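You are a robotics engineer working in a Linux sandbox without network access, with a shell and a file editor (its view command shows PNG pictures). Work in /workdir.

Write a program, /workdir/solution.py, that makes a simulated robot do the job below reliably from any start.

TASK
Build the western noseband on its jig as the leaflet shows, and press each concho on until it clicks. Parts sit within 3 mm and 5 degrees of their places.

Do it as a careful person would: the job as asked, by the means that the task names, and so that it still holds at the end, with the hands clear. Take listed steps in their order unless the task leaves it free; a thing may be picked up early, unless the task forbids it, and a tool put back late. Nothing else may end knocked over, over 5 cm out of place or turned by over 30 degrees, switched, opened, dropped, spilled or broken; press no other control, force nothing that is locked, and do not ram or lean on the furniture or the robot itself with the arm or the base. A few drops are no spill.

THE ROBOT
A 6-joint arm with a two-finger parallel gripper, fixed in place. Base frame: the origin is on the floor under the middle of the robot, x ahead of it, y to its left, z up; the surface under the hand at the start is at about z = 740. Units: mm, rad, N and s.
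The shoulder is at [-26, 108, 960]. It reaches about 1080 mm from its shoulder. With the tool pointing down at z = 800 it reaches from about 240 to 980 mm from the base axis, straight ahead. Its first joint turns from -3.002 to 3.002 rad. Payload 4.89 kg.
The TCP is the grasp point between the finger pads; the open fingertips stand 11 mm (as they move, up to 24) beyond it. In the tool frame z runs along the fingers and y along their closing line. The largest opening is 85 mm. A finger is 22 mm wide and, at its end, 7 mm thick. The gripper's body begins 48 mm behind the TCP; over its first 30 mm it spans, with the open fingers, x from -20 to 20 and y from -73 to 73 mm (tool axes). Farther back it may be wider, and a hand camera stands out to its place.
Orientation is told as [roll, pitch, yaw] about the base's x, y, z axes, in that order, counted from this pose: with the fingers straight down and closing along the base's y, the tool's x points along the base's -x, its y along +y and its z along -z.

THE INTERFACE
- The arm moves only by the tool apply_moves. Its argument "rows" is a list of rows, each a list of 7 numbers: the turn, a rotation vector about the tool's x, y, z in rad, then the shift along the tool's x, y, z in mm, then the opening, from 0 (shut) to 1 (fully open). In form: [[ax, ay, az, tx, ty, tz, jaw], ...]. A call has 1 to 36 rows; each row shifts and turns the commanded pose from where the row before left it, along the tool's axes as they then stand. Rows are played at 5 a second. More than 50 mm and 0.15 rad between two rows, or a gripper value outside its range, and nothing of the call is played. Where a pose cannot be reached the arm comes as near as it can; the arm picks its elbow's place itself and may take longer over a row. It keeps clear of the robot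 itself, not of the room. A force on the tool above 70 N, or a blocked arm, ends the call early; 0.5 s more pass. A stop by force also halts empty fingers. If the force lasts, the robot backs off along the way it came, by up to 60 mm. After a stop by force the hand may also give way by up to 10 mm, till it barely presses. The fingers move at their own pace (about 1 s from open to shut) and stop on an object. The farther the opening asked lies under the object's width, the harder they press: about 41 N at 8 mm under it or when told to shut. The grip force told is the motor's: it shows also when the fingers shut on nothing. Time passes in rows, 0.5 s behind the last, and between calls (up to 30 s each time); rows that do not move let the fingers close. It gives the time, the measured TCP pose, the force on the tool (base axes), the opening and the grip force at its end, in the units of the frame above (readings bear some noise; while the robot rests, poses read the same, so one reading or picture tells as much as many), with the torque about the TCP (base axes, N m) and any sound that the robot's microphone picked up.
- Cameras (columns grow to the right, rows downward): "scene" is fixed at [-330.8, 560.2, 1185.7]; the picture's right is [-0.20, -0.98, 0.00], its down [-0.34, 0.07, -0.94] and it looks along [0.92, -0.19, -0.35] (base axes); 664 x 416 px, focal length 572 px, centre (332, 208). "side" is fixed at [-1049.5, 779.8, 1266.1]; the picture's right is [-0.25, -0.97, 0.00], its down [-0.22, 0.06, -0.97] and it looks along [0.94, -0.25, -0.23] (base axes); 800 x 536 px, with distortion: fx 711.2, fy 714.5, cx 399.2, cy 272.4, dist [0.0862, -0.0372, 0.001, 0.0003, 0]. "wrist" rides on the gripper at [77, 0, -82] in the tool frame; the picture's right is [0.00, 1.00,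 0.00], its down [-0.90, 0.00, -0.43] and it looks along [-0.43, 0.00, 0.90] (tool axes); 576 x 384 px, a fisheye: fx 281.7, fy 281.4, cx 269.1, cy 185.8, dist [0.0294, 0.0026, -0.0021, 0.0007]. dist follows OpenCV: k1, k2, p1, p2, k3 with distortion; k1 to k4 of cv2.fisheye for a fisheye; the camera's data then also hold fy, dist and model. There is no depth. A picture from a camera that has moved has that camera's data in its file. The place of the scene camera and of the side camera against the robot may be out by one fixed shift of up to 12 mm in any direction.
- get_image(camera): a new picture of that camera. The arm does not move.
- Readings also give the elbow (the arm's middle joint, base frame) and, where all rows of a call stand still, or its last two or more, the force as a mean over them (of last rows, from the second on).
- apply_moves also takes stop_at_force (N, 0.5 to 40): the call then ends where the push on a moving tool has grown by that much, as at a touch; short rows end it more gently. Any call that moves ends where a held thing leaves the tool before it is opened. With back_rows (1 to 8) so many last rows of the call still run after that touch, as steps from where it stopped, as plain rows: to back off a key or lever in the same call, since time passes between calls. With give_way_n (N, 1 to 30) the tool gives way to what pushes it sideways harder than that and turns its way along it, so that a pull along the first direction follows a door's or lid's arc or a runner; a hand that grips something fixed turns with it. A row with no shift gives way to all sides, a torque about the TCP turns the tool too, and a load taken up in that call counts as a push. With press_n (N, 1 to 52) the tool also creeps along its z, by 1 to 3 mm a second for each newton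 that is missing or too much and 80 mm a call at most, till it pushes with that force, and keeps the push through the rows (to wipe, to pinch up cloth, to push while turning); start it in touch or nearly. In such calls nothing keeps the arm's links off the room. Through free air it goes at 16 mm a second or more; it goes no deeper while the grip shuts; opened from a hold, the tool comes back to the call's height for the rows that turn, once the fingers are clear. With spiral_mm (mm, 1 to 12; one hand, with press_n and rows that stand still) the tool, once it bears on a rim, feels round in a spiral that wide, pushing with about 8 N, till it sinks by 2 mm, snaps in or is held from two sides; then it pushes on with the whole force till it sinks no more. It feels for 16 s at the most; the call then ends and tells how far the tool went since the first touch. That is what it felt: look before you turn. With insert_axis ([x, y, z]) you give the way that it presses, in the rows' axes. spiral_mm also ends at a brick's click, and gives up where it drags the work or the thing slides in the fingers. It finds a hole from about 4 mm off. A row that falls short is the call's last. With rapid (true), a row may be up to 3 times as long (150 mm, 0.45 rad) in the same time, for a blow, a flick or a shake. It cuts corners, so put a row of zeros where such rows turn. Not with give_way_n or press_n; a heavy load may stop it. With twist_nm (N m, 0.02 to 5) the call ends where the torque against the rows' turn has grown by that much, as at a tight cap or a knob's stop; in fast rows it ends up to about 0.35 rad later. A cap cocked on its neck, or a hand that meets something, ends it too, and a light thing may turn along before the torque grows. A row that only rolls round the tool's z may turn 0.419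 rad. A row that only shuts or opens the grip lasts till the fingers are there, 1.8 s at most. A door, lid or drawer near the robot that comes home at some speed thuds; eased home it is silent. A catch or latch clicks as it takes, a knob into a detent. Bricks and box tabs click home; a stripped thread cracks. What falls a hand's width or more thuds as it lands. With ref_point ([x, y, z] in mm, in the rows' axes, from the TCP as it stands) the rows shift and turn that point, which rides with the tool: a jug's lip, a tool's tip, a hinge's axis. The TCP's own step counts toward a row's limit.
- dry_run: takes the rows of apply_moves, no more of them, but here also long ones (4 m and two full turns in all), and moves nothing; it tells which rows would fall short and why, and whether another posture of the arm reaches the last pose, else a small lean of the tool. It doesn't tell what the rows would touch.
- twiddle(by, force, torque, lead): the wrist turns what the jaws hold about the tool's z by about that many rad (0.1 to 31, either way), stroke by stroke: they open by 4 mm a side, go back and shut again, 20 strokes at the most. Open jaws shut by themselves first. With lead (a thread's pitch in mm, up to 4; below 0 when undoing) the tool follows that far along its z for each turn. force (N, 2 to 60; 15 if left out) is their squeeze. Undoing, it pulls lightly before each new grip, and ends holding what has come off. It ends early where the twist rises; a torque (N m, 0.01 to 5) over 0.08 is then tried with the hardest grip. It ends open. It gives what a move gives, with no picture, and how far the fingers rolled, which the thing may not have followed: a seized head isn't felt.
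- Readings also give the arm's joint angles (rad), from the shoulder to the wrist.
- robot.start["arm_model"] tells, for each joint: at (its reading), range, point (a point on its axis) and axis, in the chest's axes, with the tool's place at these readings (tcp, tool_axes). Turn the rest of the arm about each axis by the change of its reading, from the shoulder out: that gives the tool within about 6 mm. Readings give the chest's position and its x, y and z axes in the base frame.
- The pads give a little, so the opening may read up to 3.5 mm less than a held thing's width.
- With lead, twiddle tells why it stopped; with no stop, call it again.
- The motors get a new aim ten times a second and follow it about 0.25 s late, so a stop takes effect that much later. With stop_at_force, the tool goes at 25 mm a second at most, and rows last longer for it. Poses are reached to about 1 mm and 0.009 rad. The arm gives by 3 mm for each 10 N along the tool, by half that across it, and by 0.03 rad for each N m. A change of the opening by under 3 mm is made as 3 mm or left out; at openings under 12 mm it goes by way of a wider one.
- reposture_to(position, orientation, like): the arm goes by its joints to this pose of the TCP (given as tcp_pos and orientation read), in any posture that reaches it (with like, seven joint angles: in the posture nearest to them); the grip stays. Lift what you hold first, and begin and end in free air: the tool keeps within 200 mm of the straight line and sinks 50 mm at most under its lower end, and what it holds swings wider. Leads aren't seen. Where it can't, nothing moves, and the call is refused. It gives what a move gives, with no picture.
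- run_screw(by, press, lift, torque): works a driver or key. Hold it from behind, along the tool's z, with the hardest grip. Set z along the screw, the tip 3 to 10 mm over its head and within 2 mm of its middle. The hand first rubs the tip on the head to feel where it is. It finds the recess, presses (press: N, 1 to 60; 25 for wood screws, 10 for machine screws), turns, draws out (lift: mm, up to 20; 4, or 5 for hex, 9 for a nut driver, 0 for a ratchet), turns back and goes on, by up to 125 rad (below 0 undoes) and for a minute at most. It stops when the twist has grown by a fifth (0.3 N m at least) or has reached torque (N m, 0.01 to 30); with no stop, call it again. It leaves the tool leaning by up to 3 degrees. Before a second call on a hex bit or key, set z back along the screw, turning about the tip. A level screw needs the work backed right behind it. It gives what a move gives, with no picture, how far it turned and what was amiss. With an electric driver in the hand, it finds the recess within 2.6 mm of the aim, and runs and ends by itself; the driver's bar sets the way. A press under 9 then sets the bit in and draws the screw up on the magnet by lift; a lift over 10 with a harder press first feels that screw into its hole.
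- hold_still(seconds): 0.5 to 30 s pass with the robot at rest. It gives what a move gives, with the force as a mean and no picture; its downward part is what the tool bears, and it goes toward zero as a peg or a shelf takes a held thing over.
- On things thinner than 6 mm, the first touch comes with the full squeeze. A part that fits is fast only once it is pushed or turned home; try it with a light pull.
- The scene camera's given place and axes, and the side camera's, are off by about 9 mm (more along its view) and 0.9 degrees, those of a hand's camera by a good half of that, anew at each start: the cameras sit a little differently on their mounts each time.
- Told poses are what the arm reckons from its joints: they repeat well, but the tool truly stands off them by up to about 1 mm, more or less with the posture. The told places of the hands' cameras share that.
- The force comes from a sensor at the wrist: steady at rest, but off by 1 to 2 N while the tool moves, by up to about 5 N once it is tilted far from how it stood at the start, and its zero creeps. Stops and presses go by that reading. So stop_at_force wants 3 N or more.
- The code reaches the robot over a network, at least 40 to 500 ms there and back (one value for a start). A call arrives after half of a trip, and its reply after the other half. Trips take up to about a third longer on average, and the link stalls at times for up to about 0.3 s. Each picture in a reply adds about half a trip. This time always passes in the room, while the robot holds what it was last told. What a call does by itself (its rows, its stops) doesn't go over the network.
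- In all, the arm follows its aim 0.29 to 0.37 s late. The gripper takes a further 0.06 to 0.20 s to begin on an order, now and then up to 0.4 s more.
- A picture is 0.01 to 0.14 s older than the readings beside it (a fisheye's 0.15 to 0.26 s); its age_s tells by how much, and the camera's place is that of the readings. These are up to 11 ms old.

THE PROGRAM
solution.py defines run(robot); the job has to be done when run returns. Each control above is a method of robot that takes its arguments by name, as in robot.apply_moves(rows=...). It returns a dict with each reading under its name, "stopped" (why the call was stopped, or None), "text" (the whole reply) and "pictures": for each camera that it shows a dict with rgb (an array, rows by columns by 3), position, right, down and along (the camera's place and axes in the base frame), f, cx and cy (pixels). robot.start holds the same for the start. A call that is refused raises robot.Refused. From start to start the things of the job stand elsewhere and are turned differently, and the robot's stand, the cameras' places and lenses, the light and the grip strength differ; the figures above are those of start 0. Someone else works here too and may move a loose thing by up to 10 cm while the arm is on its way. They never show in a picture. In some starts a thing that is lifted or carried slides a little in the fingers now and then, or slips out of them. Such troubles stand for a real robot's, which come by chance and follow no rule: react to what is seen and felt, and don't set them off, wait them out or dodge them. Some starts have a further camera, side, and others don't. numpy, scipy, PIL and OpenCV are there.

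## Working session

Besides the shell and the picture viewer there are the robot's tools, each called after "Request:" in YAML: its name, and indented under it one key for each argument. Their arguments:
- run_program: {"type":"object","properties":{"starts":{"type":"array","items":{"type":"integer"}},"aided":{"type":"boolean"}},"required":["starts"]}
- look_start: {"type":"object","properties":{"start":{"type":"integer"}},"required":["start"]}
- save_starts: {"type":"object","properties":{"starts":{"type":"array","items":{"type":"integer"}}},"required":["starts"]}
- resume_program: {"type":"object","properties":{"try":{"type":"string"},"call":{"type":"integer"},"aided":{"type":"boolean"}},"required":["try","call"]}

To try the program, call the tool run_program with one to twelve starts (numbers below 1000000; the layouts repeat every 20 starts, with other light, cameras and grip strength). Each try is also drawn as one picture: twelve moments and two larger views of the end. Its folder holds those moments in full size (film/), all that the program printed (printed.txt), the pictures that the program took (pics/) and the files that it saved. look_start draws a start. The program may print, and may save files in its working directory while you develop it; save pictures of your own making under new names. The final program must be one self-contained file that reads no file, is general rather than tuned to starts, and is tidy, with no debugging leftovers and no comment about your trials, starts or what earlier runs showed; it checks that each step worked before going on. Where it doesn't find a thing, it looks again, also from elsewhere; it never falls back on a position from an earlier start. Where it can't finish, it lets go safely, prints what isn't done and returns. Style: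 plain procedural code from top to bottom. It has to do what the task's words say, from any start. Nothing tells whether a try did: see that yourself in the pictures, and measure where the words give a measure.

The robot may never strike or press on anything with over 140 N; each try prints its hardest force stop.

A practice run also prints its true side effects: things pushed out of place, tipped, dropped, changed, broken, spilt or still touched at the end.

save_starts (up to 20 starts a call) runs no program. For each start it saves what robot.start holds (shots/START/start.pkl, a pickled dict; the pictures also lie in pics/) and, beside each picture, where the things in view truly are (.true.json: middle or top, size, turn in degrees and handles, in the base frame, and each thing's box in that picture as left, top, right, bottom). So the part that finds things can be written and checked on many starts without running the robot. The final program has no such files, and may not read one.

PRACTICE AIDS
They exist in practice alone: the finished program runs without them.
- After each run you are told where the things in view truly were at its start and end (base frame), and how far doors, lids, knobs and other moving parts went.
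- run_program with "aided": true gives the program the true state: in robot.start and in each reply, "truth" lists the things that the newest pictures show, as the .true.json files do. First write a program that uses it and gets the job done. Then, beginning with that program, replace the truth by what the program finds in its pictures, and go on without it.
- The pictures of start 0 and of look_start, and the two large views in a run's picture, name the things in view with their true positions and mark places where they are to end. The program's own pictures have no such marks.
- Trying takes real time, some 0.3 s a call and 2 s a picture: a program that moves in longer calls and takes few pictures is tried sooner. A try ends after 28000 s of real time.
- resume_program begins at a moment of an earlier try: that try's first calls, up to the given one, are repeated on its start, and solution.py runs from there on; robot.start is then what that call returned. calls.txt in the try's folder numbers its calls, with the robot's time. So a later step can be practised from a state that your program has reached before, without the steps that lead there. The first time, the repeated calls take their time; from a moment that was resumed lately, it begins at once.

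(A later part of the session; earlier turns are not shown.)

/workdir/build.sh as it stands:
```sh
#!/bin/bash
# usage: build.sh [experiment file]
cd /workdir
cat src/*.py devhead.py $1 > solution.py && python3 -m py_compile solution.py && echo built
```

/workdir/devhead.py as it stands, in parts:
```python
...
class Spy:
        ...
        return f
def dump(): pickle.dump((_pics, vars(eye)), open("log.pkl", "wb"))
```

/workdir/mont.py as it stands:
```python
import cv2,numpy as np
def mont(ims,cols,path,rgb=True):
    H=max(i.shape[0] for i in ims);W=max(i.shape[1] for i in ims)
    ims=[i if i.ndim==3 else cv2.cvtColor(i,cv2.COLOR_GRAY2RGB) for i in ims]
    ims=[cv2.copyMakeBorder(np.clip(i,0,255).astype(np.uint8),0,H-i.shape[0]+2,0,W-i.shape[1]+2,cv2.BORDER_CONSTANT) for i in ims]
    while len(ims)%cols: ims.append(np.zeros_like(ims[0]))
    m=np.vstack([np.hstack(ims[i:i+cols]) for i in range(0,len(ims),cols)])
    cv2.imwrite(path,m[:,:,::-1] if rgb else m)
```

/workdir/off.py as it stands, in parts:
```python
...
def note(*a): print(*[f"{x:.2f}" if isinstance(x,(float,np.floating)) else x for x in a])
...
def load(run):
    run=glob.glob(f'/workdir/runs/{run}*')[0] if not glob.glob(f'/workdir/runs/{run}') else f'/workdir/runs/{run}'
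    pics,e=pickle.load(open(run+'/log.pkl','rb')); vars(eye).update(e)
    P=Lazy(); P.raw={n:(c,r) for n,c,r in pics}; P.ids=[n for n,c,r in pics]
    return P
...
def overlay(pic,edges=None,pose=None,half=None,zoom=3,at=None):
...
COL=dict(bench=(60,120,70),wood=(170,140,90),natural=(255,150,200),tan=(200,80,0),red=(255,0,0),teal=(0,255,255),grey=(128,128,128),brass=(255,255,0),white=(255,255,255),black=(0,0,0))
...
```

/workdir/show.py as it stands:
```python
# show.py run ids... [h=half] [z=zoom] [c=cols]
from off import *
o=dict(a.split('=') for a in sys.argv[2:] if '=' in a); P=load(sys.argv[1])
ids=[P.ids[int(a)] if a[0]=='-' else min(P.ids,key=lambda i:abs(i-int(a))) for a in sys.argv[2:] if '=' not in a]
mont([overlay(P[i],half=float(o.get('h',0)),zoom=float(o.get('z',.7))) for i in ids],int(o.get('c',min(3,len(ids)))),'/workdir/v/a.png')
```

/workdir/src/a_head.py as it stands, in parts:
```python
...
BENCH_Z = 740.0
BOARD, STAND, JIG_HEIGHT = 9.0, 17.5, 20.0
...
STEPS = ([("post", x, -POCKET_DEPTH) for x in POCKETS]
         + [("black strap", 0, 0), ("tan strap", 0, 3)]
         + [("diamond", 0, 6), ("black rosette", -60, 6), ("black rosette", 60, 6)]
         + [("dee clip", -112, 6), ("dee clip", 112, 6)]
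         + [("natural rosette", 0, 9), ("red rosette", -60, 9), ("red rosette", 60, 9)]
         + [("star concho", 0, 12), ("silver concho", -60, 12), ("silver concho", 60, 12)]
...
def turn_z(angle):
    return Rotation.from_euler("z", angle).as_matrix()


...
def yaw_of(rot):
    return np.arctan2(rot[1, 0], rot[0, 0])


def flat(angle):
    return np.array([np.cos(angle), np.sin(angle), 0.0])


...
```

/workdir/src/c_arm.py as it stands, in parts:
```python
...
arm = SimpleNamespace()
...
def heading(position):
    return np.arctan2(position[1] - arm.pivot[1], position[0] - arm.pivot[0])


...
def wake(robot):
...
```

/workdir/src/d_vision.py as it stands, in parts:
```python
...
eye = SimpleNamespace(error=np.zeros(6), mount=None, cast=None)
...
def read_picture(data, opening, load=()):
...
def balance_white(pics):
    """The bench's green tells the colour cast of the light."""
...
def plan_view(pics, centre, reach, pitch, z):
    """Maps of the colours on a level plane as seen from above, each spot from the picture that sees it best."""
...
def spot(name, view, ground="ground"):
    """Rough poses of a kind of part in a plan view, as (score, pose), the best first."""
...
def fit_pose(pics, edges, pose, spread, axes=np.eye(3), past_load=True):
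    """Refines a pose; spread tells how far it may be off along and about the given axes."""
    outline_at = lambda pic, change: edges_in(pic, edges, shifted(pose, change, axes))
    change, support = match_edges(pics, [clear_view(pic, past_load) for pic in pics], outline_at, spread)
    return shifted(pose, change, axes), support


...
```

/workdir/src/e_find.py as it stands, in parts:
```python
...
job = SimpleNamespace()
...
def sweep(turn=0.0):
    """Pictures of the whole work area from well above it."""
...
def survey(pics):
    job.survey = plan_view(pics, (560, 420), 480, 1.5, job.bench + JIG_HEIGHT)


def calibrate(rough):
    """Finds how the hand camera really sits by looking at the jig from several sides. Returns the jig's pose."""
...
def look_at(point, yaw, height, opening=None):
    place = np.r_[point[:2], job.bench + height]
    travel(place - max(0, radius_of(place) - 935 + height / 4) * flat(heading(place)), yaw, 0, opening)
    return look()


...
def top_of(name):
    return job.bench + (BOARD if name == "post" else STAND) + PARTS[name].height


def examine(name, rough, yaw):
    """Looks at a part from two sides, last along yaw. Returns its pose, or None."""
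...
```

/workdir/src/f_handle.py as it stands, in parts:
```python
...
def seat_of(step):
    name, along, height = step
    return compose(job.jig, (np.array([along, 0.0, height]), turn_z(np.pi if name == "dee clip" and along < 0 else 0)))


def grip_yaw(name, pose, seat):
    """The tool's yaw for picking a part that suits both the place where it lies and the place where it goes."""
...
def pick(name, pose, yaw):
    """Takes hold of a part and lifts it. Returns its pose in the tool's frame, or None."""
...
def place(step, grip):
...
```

Request:
run_program:
  starts: [0]

```text
start 0: the program crashed; ended at 176 s after 114 calls; force stops 0; side effects: none; picture: runs/009_start0/film.png
truly, at the start (base frame, mm): noseband jig middle [621.0, 322.0, 750.0], turned 21.0 degrees; rivet post middle [294.0, 460.0, 750.0], turned -148.0 degrees; rivet post middle [443.0, 462.0, 759.0], turned 118.0 degrees; rivet post middle [284.0, 610.0, 759.0], turned 47.0 degrees; rivet post middle [375.0, 397.0, 759.0], turned 37.0 degrees; rivet post middle [426.0, 426.0, 759.0], turned -33.0 degrees; black backing strap middle [483.0, 660.0, 760.0], turned -45.0 degrees; tan stitched strap middle [908.0, 212.0, 760.0], turned -42.0 degrees; turquoise diamond middle [850.0, 148.0, 759.0], turned -42.0 degrees; black rosette middle [357.0, 664.0, 759.0], turned -45.0 degrees; black rosette middle [778.0, 214.0, 759.0], turned -42.0 degrees; red rosette middle [422.0, 599.0, 759.0], turned -45.0 degrees; red rosette middle [923.0, 83.0, 759.0], turned -42.0 degrees; natural rosette middle [487.0, 534.0, 759.0], turned -45.0 degrees; dee clip middle [330.0, 580.0, 761.0], turned -45.0 degrees; dee clip middle [408.0, 503.0, 761.0], turned -45.0 degrees
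truly, at the end (base frame, mm): noseband jig middle [621.0, 322.0, 750.0], turned 21.0 degrees; rivet post middle [294.0, 460.0, 750.0], turned -148.0 degrees; rivet post middle [621.0, 322.0, 767.0], turned 125.0 degrees; rivet post middle [725.0, 362.0, 767.0], turned 6.0 degrees; rivet post middle [565.0, 301.0, 767.0], turned 16.0 degrees; rivet post middle [677.0, 343.0, 767.0], turned -54.0 degrees; black backing strap middle [483.0, 660.0, 760.0], turned -45.0 degrees; tan stitched strap middle [908.0, 212.0, 760.0], turned -42.0 degrees; turquoise diamond middle [850.0, 148.0, 759.0], turned -42.0 degrees; black rosette middle [357.0, 664.0, 759.0], turned -45.0 degrees; black rosette middle [778.0, 214.0, 759.0], turned -42.0 degrees; red rosette middle [422.0, 599.0, 759.0], turned -45.0 degrees; red rosette middle [923.0, 83.0, 759.0], turned -42.0 degrees; natural rosette middle [487.0, 534.0, 759.0], turned -45.0 degrees; dee clip middle [330.0, 580.0, 761.0], turned -45.0 degrees; dee clip middle [408.0, 503.0, 761.0], turned -45.0 degrees
Traceback (most recent call last):
  File "solution.py", line 745, in run
    try: exp(Spy(robot))
         ~~~^^^^^^^^^^^^
  File "solution.py", line 760, in exp
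    rough=C[name].pop(0)
IndexError: pop from empty list
```

```bash
cd /workdir && cat runs/009_start0/notes.txt | grep -v 'stopped in row' | cut -c1-200
```

```text
[30] calibration 0.15 [ 3.82 -3.96 -0.37] [-5.6  -0.1  -4.99] [ 0.01  0.01 -0.03] [ 0.1  -0.06  0.05] [0.87 0.86 0.91 0.9  0.89 0.92 0.87]
[32] front 1.18
[32] ---- ('post', -112.0, -3.0)
[36] examine post [283.51 609.48 749.59] 0.00 [0.71 0.59]
[40] gripped post [283.14 609.22 781.56] o[-0.001, 0.001, 1.216] F[0.3, -0.1, 0.3] w4.8/37.9 [283.51 609.48 781.48] 0.00
[45] jig [-0.02  0.05  0.  ] 0.05 [0.93]
[45] in hand [-0.4  -0.23 31.97] [-0.33 -0.24 31.85] [-0.01  0.37  0.  ] [0.31]
[47] entry miss [ 0.32  0.07 -0.02]
[48] down True [0.32 0.07 0.28] [0.3, -0.1, 1.0]
[52] placed post [-0.04  0.14  1.17] -0.00 1.03 [0.67]
[52] ---- ('post', -60.0, -3.0)
[56] examine post [426.37 425.38 749.06] 0.00 [0.68 0.55]
[59] gripped post [426.63 425.33 781.16] o[0.004, 0.002, 0.859] F[-0.1, 0.1, 0.3] w4.8/38.6 [426.37 425.38 780.95] 0.00
[64] jig [-0.07  0.05  0.  ] 0.03 [0.95]
[64] in hand [ 0.07  0.1  32.11] [-0.29  0.1  31.95] [-0.    0.14 -0.  ] [0.35]
[65] entry miss [ 0.34  0.02 -0.19]
[66] down True [0.44 0.02 0.21] [0.6, -0.4, 0.6]
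[70] placed post [-0.05  0.02  1.39] 0.00 0.87 [0.63]
[70] ---- ('post', 0.0, -3.0)
[74] examine post [442.23 461.72 749.76] 0.00 [0.68 0.68]
[77] gripped post [442.56 461.83 781.71] o[0.0, 0.004, 0.878] F[0.0, -0.3, 0.4] w4.8/37.9 [442.23 461.72 781.65] 0.00
[82] jig [-0.   -0.12  0.  ] 0.04 [0.92]
[82] in hand [ 0.18  0.18 31.95] [ 0.03  0.17 31.8 ] [-0.    0.34  0.  ] [0.35]
[87] entry miss [ 0.21  0.43 -0.44]
[88] down True [ 0.21 -0.27  0.26] [0.5, -0.3, 0.8]
[92] placed post [-0.06 -0.06  0.86] -0.00 1.37 [0.6]
[92] ---- ('post', 60.0, -3.0)
[96] examine post [374.32 396.49 749.55] 0.00 [0.67 0.55]
[99] gripped post [374.26 396.46 781.44] o[0.0, -0.002, 0.899] F[0.1, -0.2, 0.0] w4.8/37.4 [374.32 396.49 781.44] 0.00
[104] jig [ 0.75 -0.17  0.  ] 0.04 [0.86]
[104] in hand [ 0.01 -0.03 31.89] [ 0.14 -0.03 31.82] [-0.    0.25 -0.  ] [0.41]
[109] entry miss [-0.17  0.12 -0.33]
[110] down True [-0.27 -0.38  0.47] [0.0, -0.3, 0.8]
[114] placed post [-0.06  0.02  1.22] 0.00 0.72 [0.63]
```

```bash
cd /workdir && cat > t5.py <<'E'
from off import *
P=load('009'); job.bench=740
survey([P[i] for i in P.ids[:8]])
print([(round(float(s),2),p[0][:2]) for s,p in spot('post',job.survey)])
V=job.survey; im=np.zeros(V.grid.shape)
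for k,c in COL.items(): im[V.maps[k]>.5]=c
mont([overlay(P[32],zoom=1.1),cv2.resize(im[280:500,80:340][::-1],None,fx=2,fy=2,interpolation=0)],2,'v/a.png')
E
python3 t5.py
python3 - <<'E'
s=open('/workdir/devhead.py').read()
s=s.replace('''def dump(): pickle.dump((_pics, vars(eye)), open("log.pkl", "wb"))''','''def dump():
    pickle.dump((_pics, vars(eye)), open("log.pkl", "wb"))
    pickle.dump(_states, open("states.pkl", "wb"))
_states = {}
def mark():
    _states[_calls[0]] = pickle.dumps((vars(eye), {k: v for k, v in vars(job).items() if k != "survey"}, {k: v for k, v in vars(arm).items() if k not in ("robot", "reading")}))
def restore(robot, run, call):
    wake(robot); _calls[0] = call
    e, j, a = pickle.loads(pickle.load(open(f"/workdir/runs/{run}/states.pkl", "rb"))[call])
    vars(eye).update(e); vars(job).update(j); vars(arm).update(a)
''')
open('/workdir/devhead.py','w').write(s)
E
cat > x3.py <<'E'
def run(robot):
    try: exp(Spy(robot))
    finally: dump()
def exp(robot):
    wake(robot); _calls[0]=113
    pics,e=pickle.load(open('/workdir/runs/009_start0/log.pkl','rb')); vars(eye).update(e)
    job.jig=np.array([620.5,321.52,760.25]),turn_z(np.radians(200.75)); job.bench=740.25; arm.opening=20; arm.bias=np.array([-0.11,-0.72,-0.14])
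    survey([read_picture({**c,'rgb':cv2.imdecode(c['rgb'],1)},85) for n,c,r in pics[:8]])
    C={'post':[(np.array([294,459.5,740.]),np.eye(3))]}
    for step in STEPS[4:]:
        name=step[0]
        if name not in C:
            C[name]=[p for s,p in spot(name,job.survey)]
            left=lambda p:p[0][1]>p[0][0]-150
            if name=='brass concho': C[name]=[p for p in C[name] if not left(p)]
        rough=C[name].pop(0)
        note('----',step); mark()
        if name=='post':
            ps=[look_at(rough[0],heading(rough[0])+a,72,40) for a in (1.2,0)]
            pose,su=fit_pose(ps,post_edges,rough,[2,2,1,0,0,0]); note(pose[0],su)
        else: pose=examine(name,rough,grip_yaw(name,rough,seat_of(step)))
        if pose is None:
            V=plan_view([look_at(rough[0],heading(rough[0]),200,85)],rough[0],130,1.5,top_of(name))
            rough=[p for s,p in spot(name,V) if s>.5 and all(np.linalg.norm((p[0]-q[0])[:2])>20 for q in C[name])][0]
            pose=examine(name,rough,grip_yaw(name,rough,seat_of(step)))
        grip=pick(name,pose,grip_yaw(name,pose,seat_of(step)))
        place(step,grip)
    look_at(job.jig[0],yaw_of(job.jig[1])+np.pi/2,110,85)
E
./build.sh x3.py
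```

```text
[(0.96, array([789.5,  13.5])), (0.81, array([284. , 607.5])), (0.68, array([425., 423.])), (0.63, array([440. , 457.5])), (0.27, array([378.5, 394.5]))]
built
```

View /workdir/v/a.png

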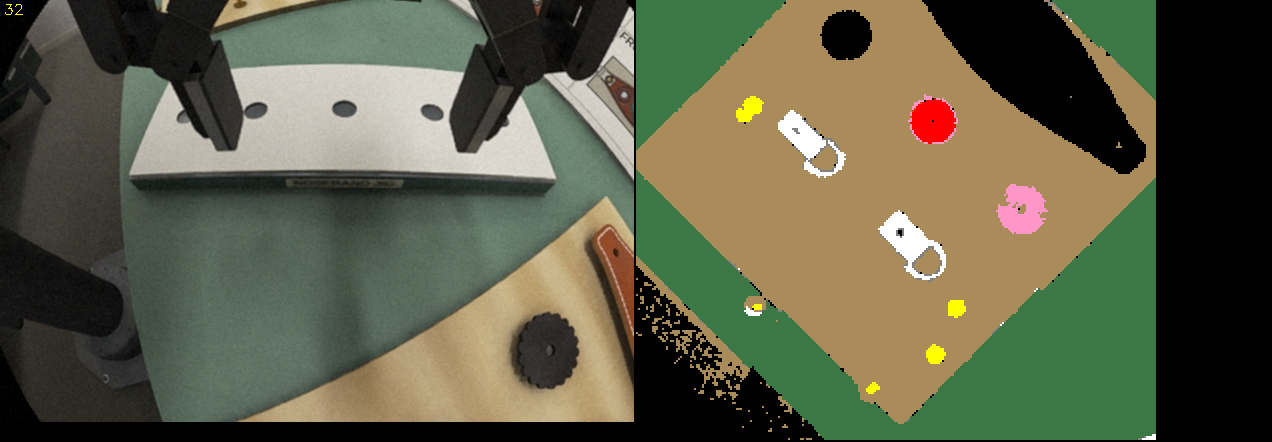

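Request:
resume_program:
  try: "009_start0"
  call: 113

```text
start 0: the program crashed; ended at 739 s after 353 calls; force stops 0; side effects: none; picture: runs/010_start0/film.png
truly, at the start (base frame, mm): noseband jig middle [621.0, 322.0, 750.0], turned 21.0 degrees; rivet post middle [294.0, 460.0, 750.0], turned -148.0 degrees; rivet post middle [443.0, 462.0, 759.0], turned 118.0 degrees; rivet post middle [284.0, 610.0, 759.0], turned 47.0 degrees; rivet post middle [375.0, 397.0, 759.0], turned 37.0 degrees; rivet post middle [426.0, 426.0, 759.0], turned -33.0 degrees; black backing strap middle [483.0, 660.0, 760.0], turned -45.0 degrees; tan stitched strap middle [908.0, 212.0, 760.0], turned -42.0 degrees; turquoise diamond middle [850.0, 148.0, 759.0], turned -42.0 degrees; black rosette middle [357.0, 664.0, 759.0], turned -45.0 degrees; black rosette middle [778.0, 214.0, 759.0], turned -42.0 degrees; red rosette middle [422.0, 599.0, 759.0], turned -45.0 degrees; red rosette middle [923.0, 83.0, 759.0], turned -42.0 degrees; natural rosette middle [487.0, 534.0, 759.0], turned -45.0 degrees; dee clip middle [330.0, 580.0, 761.0], turned -45.0 degrees; dee clip middle [408.0, 503.0, 761.0], turned -45.0 degrees
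truly, at the end (base frame, mm): noseband jig middle [621.0, 322.0, 750.0], turned 21.0 degrees; rivet post middle [516.0, 283.0, 767.0], turned -179.0 degrees; rivet post middle [621.0, 323.0, 767.0], turned 122.0 degrees; rivet post middle [726.0, 362.0, 767.0], turned 6.0 degrees; rivet post middle [565.0, 301.0, 767.0], turned 17.0 degrees; rivet post middle [677.0, 343.0, 767.0], turned -54.0 degrees; black backing strap middle [621.0, 322.0, 762.0], turned 20.0 degrees; tan stitched strap middle [881.0, 227.0, 760.0], turned -43.0 degrees; turquoise diamond middle [621.0, 323.0, 765.0], turned 20.0 degrees; black rosette middle [565.0, 301.0, 765.0], turned -78.0 degrees; black rosette middle [676.0, 343.0, 765.0], turned -39.0 degrees; red rosette middle [676.0, 343.0, 768.0], turned -99.0 degrees; red rosette middle [565.0, 301.0, 768.0], turned -37.0 degrees; natural rosette middle [622.0, 323.0, 768.0], turned -79.0 degrees; dee clip middle [501.0, 277.0, 766.0], turned -160.0 degrees; dee clip middle [740.0, 368.0, 766.0], turned 21.0 degrees
Traceback (most recent call last):
  File "solution.py", line 755, in run
    try: exp(Spy(robot))
         ~~~^^^^^^^^^^^^
  File "solution.py", line 769, in exp
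    rough=C[name].pop(0)
IndexError: pop from empty list
```

```bash
cd /workdir && cat runs/010_start0/notes.txt | grep -v 'stopped in row' | cut -c1-170 | grep -v 'entry miss'
```

```text
[113] ---- ('post', 112.0, -3.0)
[117] [293.64 459.11 740.57] [0.68 0.66]
[121] gripped post [293.5  459.08 774.89] o[0.0, 0.0, 1.094] F[0.0, -0.3, 0.3] w4.8/37.9 [293.64 459.11 774.64] 0.00
[126] jig [-0.16 -0.18  0.  ] -0.03 [0.92]
[126] in hand [-0.09 -0.11 34.32] [ 0.17 -0.13 34.2 ] [-0.01  0.43  0.  ] [0.39]
[132] down True [-0.35  0.04  0.29] [0.0, -0.3, 0.9]
[136] placed post [-0.02 -0.15  1.25] 0.00 1.27 [0.67]
[136] ---- ('black strap', 0, 0)
[140] examine black strap [482.36 658.78 758.86] 135.01 [0.76 0.8 ]
[145] gripped black strap [482.25 658.31 772.87] o[-0.002, 0.0, -0.794] F[0.4, -0.3, 0.8] w73.9/39.5 [482.36 658.78 772.46] 0.00
[152] jig [-0.06 -0.01  0.  ] -0.01 [0.87]
[152] in hand [ 0.26  0.44 14.  ] [ 0.2  -0.03 13.86] [0.06 0.14 0.23] [0.88]
[158] down True [0.6  0.71 0.75] [0.4, 0.1, 1.0]
[162] placed black strap [-0.39 -0.45  0.69] -0.50 0.16 [0.88]
[162] ---- ('tan strap', 0, 3)
[166] examine tan strap [907.33 211.25 759.77] 138.03 [0.69 0.67]
[170] gripped tan strap [907.23 211.19 774.28] o[-0.002, 0.0, -0.736] F[0.3, -0.4, 0.4] w70.7/40.2 [907.33 211.25 774.3 ] 0.00
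[177] jig [-0.    0.11  0.  ] -0.03 [0.89]
[177] in hand [-0.04  0.13 14.52] [-0.15  0.23 14.82] [-0.03 -0.49  0.6 ] [0.26]
[183] down True [ 1.2   0.85 22.18] [-2.4, -1.1, 5.8]
[187] placed tan strap [ 0.13 -0.2   2.6 ] -0.39 1.40 [0.48]
[187] ---- ('diamond', 0, 6)
[191] examine diamond [849.6  147.51 758.36] 137.80 [0.66 0.7 ]
[196] gripped diamond [849.77 148.33 779.31] o[0.002, 0.0, -0.047] F[0.4, -0.5, 0.2] w44.5/39.4 [849.6  147.51 778.83] 0.00
[201] jig [-0.54  0.23  0.  ] 0.02 [0.86]
[201] in hand [ 0.13 -0.86 20.95] [ 0.62 -0.55 20.96] [ 0.07 -1.   -2.12] [0.69]
[207] down False [ 0.6  -0.66 -1.61] [-0.4, -0.5, 5.2]
[211] placed diamond [ 0.48  0.11 -0.64] -1.44 1.56 [0.68]
[211] ---- ('black rosette', -60, 6)
[215] examine black rosette [777.44 213.3  756.92] -2.01 [0.7  0.68]
[220] gripped black rosette [777.61 212.92 777.48] o[-0.004, -0.002, 0.14] F[-0.1, -0.7, 0.3] w41.3/39.7 [777.44 213.3  777.71] 0.00
[225] jig [0.19 0.01 0.  ] -0.07 [0.93]
[225] in hand [ 0.16  0.48 20.56] [-0.03  0.18 20.21] [ 0.   -0.25 -0.17] [0.46]
[231] down False [-0.2  -0.22 -1.13] [-1.1, -1.0, 5.3]
[235] placed black rosette [ 0.35  0.29 -2.83] 0.88 0.17 [0.46]
[235] ---- ('black rosette', 60, 6)
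[239] examine black rosette [356.87 663.1  756.92] -4.99 [0.68 0.69]
[243] gripped black rosette [356.74 663.06 777.68] o[-0.003, -0.002, 1.134] F[-0.3, -0.6, 0.0] w41.3/39.8 [356.87 663.1  777.72] 0.00
[248] jig [ 0.64 -0.27  0.  ] 0.02 [0.84]
[248] in hand [-0.05 -0.04 20.76] [-0.08  0.08 20.67] [-0.12 -0.01 -0.31] [0.55]
[250] down False [ 0.19  0.18 -1.41] [-0.2, -0.5, 0.6]
[254] placed black rosette [ 0.09 -0.06 -2.34] 0.59 0.36 [0.39]
[254] ---- ('dee clip', -112, 6)
[258] examine dee clip [397.45 512.47 758.58] -45.27 [0.59 0.61]
[261] gripped dee clip [398.81 511.35 781.77] o[-0.002, -0.002, -0.787] F[0.1, -0.5, 0.7] w21.6/40.8 [398.86 511.05 781.11] 0.00
[266] jig [ 0.   -0.03  0.  ] 0.01 [0.91]
[266] in hand [ 1.79 -0.13 23.19] [ 2.1  -0.07 23.46] [-0.06  1.82 -0.82] [0.72]
[271] down False [-0.21 -0.11 -2.11] [0.3, -0.3, 1.5]
[275] placed dee clip [ 0.    0.1  -2.35] 0.65 0.21 [0.68]
[275] ---- ('dee clip', 112, 6)
[279] examine dee clip [319.44 590.3  758.52] -45.56 [0.65 0.54]
[283] gripped dee clip [321.04 588.35 781.07] o[-0.004, 0.001, 2.348] F[-0.3, -0.4, 0.4] w22.1/40.7 [320.84 588.87 781.06] 0.00
[288] jig [-0.01  0.39  0.  ] -0.15 [0.85]
[288] in hand [-2.53 -0.13 22.55] [-2.41 -0.15 22.71] [-0.15 -0.25 -1.37] [0.64]
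[294] down False [-0.45 -0.62 -1.95] [-0.4, -0.3, 1.5]
[298] placed dee clip [ 0.13  0.21 -3.17] -1.55 0.43 [0.66]
[298] ---- ('natural rosette', 0, 9)
[302] examine natural rosette [486.87 532.88 757.17] -4.89 [0.7  0.66]
[306] gripped natural rosette [486.89 532.72 778.26] o[-0.007, 0.002, 0.792] F[0.2, -0.6, 0.4] w40.0/40.3 [486.87 532.88 778.23] 0.00
[311] jig [-0.22 -0.11  0.  ] -0.06 [0.92]
[311] in hand [-0.14  0.28 21.08] [ 0.25  0.06 20.41] [ 0.09 -0.67  0.19] [0.75]
[314] down False [ 0.76 -0.23 -1.31] [-1.0, -0.8, 5.3]
[318] placed natural rosette [ 0.23  0.2  -1.26] 0.26 0.42 [0.81]
[318] ---- ('red rosette', -60, 9)
[322] examine red rosette [421.76 597.87 757.13] -4.76 [0.8  0.79]
[327] gripped red rosette [421.86 597.78 779.22] o[-0.004, 0.002, 1.14] F[0.1, -0.3, 0.7] w33.6/41.4 [421.76 597.87 778.86] 0.00
[332] jig [-0.09 -0.25  0.  ] -0.05 [0.9]
[332] in hand [-0.08  0.22 22.08] [-0.05  0.12 21.69] [ 0.04 -0.59  0.11] [0.7]
[335] down False [-0.15 -0.12 -1.75] [-0.2, 0.0, 3.0]
[339] placed red rosette [ 0.31 -0.32 -1.45] 0.75 0.77 [0.76]
[339] ---- ('red rosette', 60, 9)
[343] examine red rosette [922.84  81.92 757.19] -2.09 [0.79 0.78]
[347] gripped red rosette [922.52  82.01 779.13] o[0.004, 0.0, 0.142] F[0.3, -0.4, 0.9] w33.3/40.9 [922.84  81.92 778.92] 0.00
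[352] jig [0.43 0.23 0.  ] -0.02 [0.82]
[352] in hand [-0.31 -0.23 21.94] [-0.07 -0.02 21.59] [ 0.02 -0.66 -0.03] [0.67]
[357] down False [ 0.48 -0.07 -1.73] [-0.2, -0.8, 3.7]
[361] placed red rosette [ 0.05 -0.56 -1.09] 1.24 0.73 [0.76]
[361] ---- ('star concho', 0, 12)
[365] examine star concho [722.85  73.72 756.48] 29.84 [0.71 0.74]
[370] gripped star concho [722.68  73.66 781.12] o[0.0, -0.002, -0.101] F[-0.1, -0.4, 0.8] w31.7/40.8 [722.85  73.72 781.15] 0.00
[375] jig [0.13 0.12 0.  ] -0.02 [0.88]
[375] in hand [-0.12  0.08 24.64] [-0.4   0.08 24.29] [0.06 0.52 0.27] [0.74]
[381] down True [0.37 1.02 1.72] [0.2, -0.5, 1.4]
[383] press 25 [ 1.07  0.82 -3.98] [-2.0, 0.5, 20.5] chest axes: [[1.0, 0.0, 0.0005], [0.0, 1.0, 0.0002], [-0.0005, -0.0002, 1.0]]
[384] press 35 [ 1.07  0.82 -4.28] [-4.9, -0.1, 41.2] chest axes: [[1.0, 0.0, 0.001], [0.0, 1.0, 0.0004], [-0.001, -0.0004, 1.0]]
[388] placed star concho [-0.12 -0.33  1.45] -3.43 0.97 [0.73]
[388] ---- ('silver concho', -60, 12)
[393] examine silver concho [864.67  29.24 756.93] -11.91 [0.72 0.69]
[397] gripped silver concho [864.88  29.34 782.03] o[0.0, 0.003, 0.052] F[-0.2, -0.4, 0.2] w24.8/41.6 [864.67  29.24 782.1 ] 0.00
[402] jig [-0.21 -0.05  0.  ] 0.06 [0.9]
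[402] in hand [ 0.14 -0.08 25.1 ] [ 0.09  0.04 25.17] [0.06 0.73 0.32] [0.76]
[406] down True [ 0.53 -0.09  2.16] [0.0, -0.4, 2.4]
[408] press 25 [ 1.03  0.31 -4.04] [-1.6, -0.2, 22.7] chest axes: [[1.0, 0.0, 0.0005], [0.0, 1.0, 0.0002], [-0.0005, -0.0002, 1.0]]
[409] press 35 [ 0.93  0.21 -4.54] [-2.0, -2.8, 40.6] chest axes: [[1.0, 0.0, 0.0009], [0.0, 1.0, 0.0005], [-0.0009, -0.0005, 1.0]]
[413] placed silver concho [0.06 0.08 0.52] 0.11 0.38 [0.71]
[413] ---- ('silver concho', 60, 12)
[418] examine silver concho [797.95  89.73 756.71] -11.87 [0.74 0.71]
[421] gripped silver concho [797.56  89.9  781.74] o[0.002, 0.002, 0.056] F[-0.2, -0.4, 0.8] w24.8/40.5 [797.95  89.73 781.87] 0.00
[426] jig [0.55 0.11 0.  ] -0.08 [0.83]
[426] in hand [-0.43 -0.24 25.03] [-0.37 -0.01 25.11] [0.07 0.39 0.13] [0.74]
[432] down True [1.21 0.01 1.91] [-0.3, -0.5, 2.0]
[434] press 25 [ 1.41 -0.19 -4.29] [-1.2, -0.4, 22.7] chest axes: [[1.0, 0.0, 0.0004], [0.0, 1.0, 0.0002], [-0.0004, -0.0002, 1.0]]
[435] press 35 [ 1.31 -0.29 -4.69] [-2.2, -2.6, 44.2] chest axes: [[1.0, 0.0, 0.0009], [0.0, 1.0, 0.0005], [-0.0009, -0.0005, 1.0]]
[439] placed silver concho [-0.14  0.13  1.31] 0.21 1.11 [0.74]
[439] ---- ('brass concho', -112, 12)
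[444] examine brass concho [789.36  13.53 757.  ] 0.00 [0.64 0.65]
[448] gripped brass concho [789.42  13.54 781.99] o[0.002, 0.003, 0.016] F[-0.2, -0.6, 0.7] w19.5/40.9 [789.36  13.53 782.41] 0.00
[453] jig [-0.12  0.19  0.  ] -0.01 [0.95]
[453] in hand [-0.02 -0.06 24.98] [ 0.22  0.02 24.66] [ 0.04 -0.24  0.  ] [0.71]
[459] down True [1.04 0.1  2.68] [-0.5, -0.8, 2.2]
[461] press 25 [ 1.64  0.2  -3.22] [-2.4, -0.7, 22.3] chest axes: [[1.0, 0.0, 0.0006], [0.0, 1.0, 0.0003], [-0.0006, -0.0003, 1.0]]
[462] press 35 [ 1.54  0.3  -3.92] [-2.5, -2.8, 39.8] chest axes: [[1.0, 0.0, 0.001], [0.0, 1.0, 0.0005], [-0.001, -0.0005, 1.0]]
[466] placed brass concho [0.01 0.18 1.52] 0.00 0.60 [0.69]
```

```bash
cd /workdir && grep -E '^\[(17[0-9]|18[0-3]|38[1-4]|40[6-9]|43[2-5]|459|46[0-2])\]    !' runs/010_start0/notes.txt | sed "s/the force on the tool changed by as much as was asked; the commanded pose now lies on the row's line, as far along as the tool got/FORCE/" | cut -c1-330; python3 show.py 010 152 162 177 187 385 388 463 466 z=.6 c=4
```

```text
[174]    ! [791.43 239.19 801.58] o[0.004, 0.0, -0.736] F[0.0, -0.6, 0.3] w0.8/1.0 ['stopped in row 3: the held thing left the tool; the commanded pose is now the measured one']
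[183]    ! [621.53 322.06 800.25] o[-0.002, -0.03, 0.365] F[-2.4, -1.1, 5.8] w0.0/30.6 ["stopped in row 3: FORCE"]
[381]    ! [620.78 322.43 798.26] o[-0.002, 0.01, 0.377] F[0.2, -0.5, 1.4] w31.7/40.9 ["stopped in row 3: FORCE"]
[382]    ! [621.28 322.03 797.06] o[-0.002, 0.009, 0.377] F[0.3, -0.2, 1.5] w31.7/41.0 ['heard: snap', "stopped in row 6: FORCE"]
[406]    ! [677.43 342.86 799.58] o[0.002, 0.009, 0.63] F[0.0, -0.4, 2.4] w24.8/40.6 ["stopped in row 3: FORCE"]
[407]    ! [677.43 343.06 798.28] o[0.0, 0.004, 0.63] F[0.2, -0.5, 2.0] w24.8/40.7 ['heard: snap', "stopped in row 7: FORCE"]
[432]    ! [565.35 300.25 799.27] o[0.0, 0.003, 0.103] F[-0.3, -0.5, 2.0] w24.8/40.6 ["stopped in row 3: FORCE"]
[433]    ! [565.25 300.25 797.77] o[0.0, 0.002, 0.103] F[0.1, -0.6, 2.3] w24.8/41.1 ['heard: snap', "stopped in row 6: FORCE"]
[459]    ! [726.31 361.29 799.59] o[0.005, -0.002, 0.363] F[-0.5, -0.8, 2.2] w19.5/41.2 ["stopped in row 3: FORCE"]
[460]    ! [726.21 361.19 798.29] o[0.005, -0.005, 0.363] F[-0.6, -0.3, 2.6] w19.5/40.4 ['heard: snap', "stopped in row 7: FORCE"]
```

View /workdir/v/a.png

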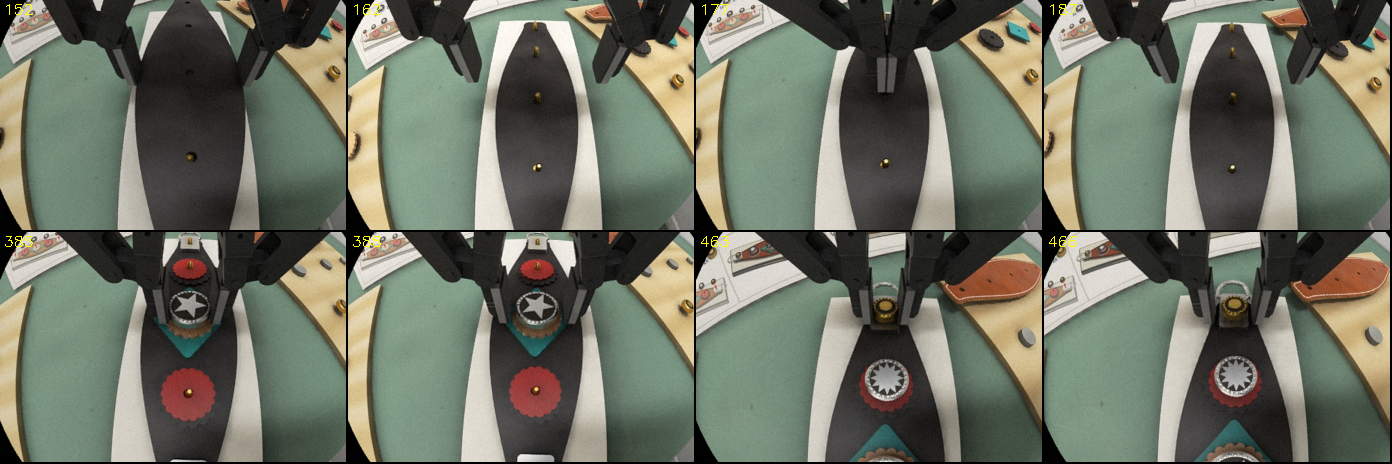

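```bash
cd /workdir
cat > x4.py <<'E'
def run(robot):
    try: exp(Spy(robot))
    finally: dump()
def exp(robot):
    wake(robot); job.bench=BENCH_Z
    T={tuple(t['centre']):t for t in (robot.start['truth']['things'] if isinstance(robot.start['truth'],dict) else robot.start['truth']) if t['name']=='rivet post'}
    pics=sweep(); balance_white(pics); survey(pics)
    rough=spot("jig",job.survey)[0][1]
    job.jig=calibrate(rough) or calibrate(rough)
    if job.jig is None: note('no calibration'); return
    job.bench=job.jig[0][2]-JIG_HEIGHT
    position,rot=job.jig; mark()
    rot = rot if rot[:, 1] @ flat(heading(position)) > 0 else rot @ turn_z(np.pi)
    look_at(position - 70 * rot[:, 1], yaw_of(rot) + np.pi / 2, 85); note('front')
    for c,t in T.items():
        for a in (-1,0,1): look_at(np.array(c),heading(np.array(c))+a,72,70)
        note('post',list(c),t['tilt'],t['yaw'])
E
./build.sh x4.py
```

```text
built
```

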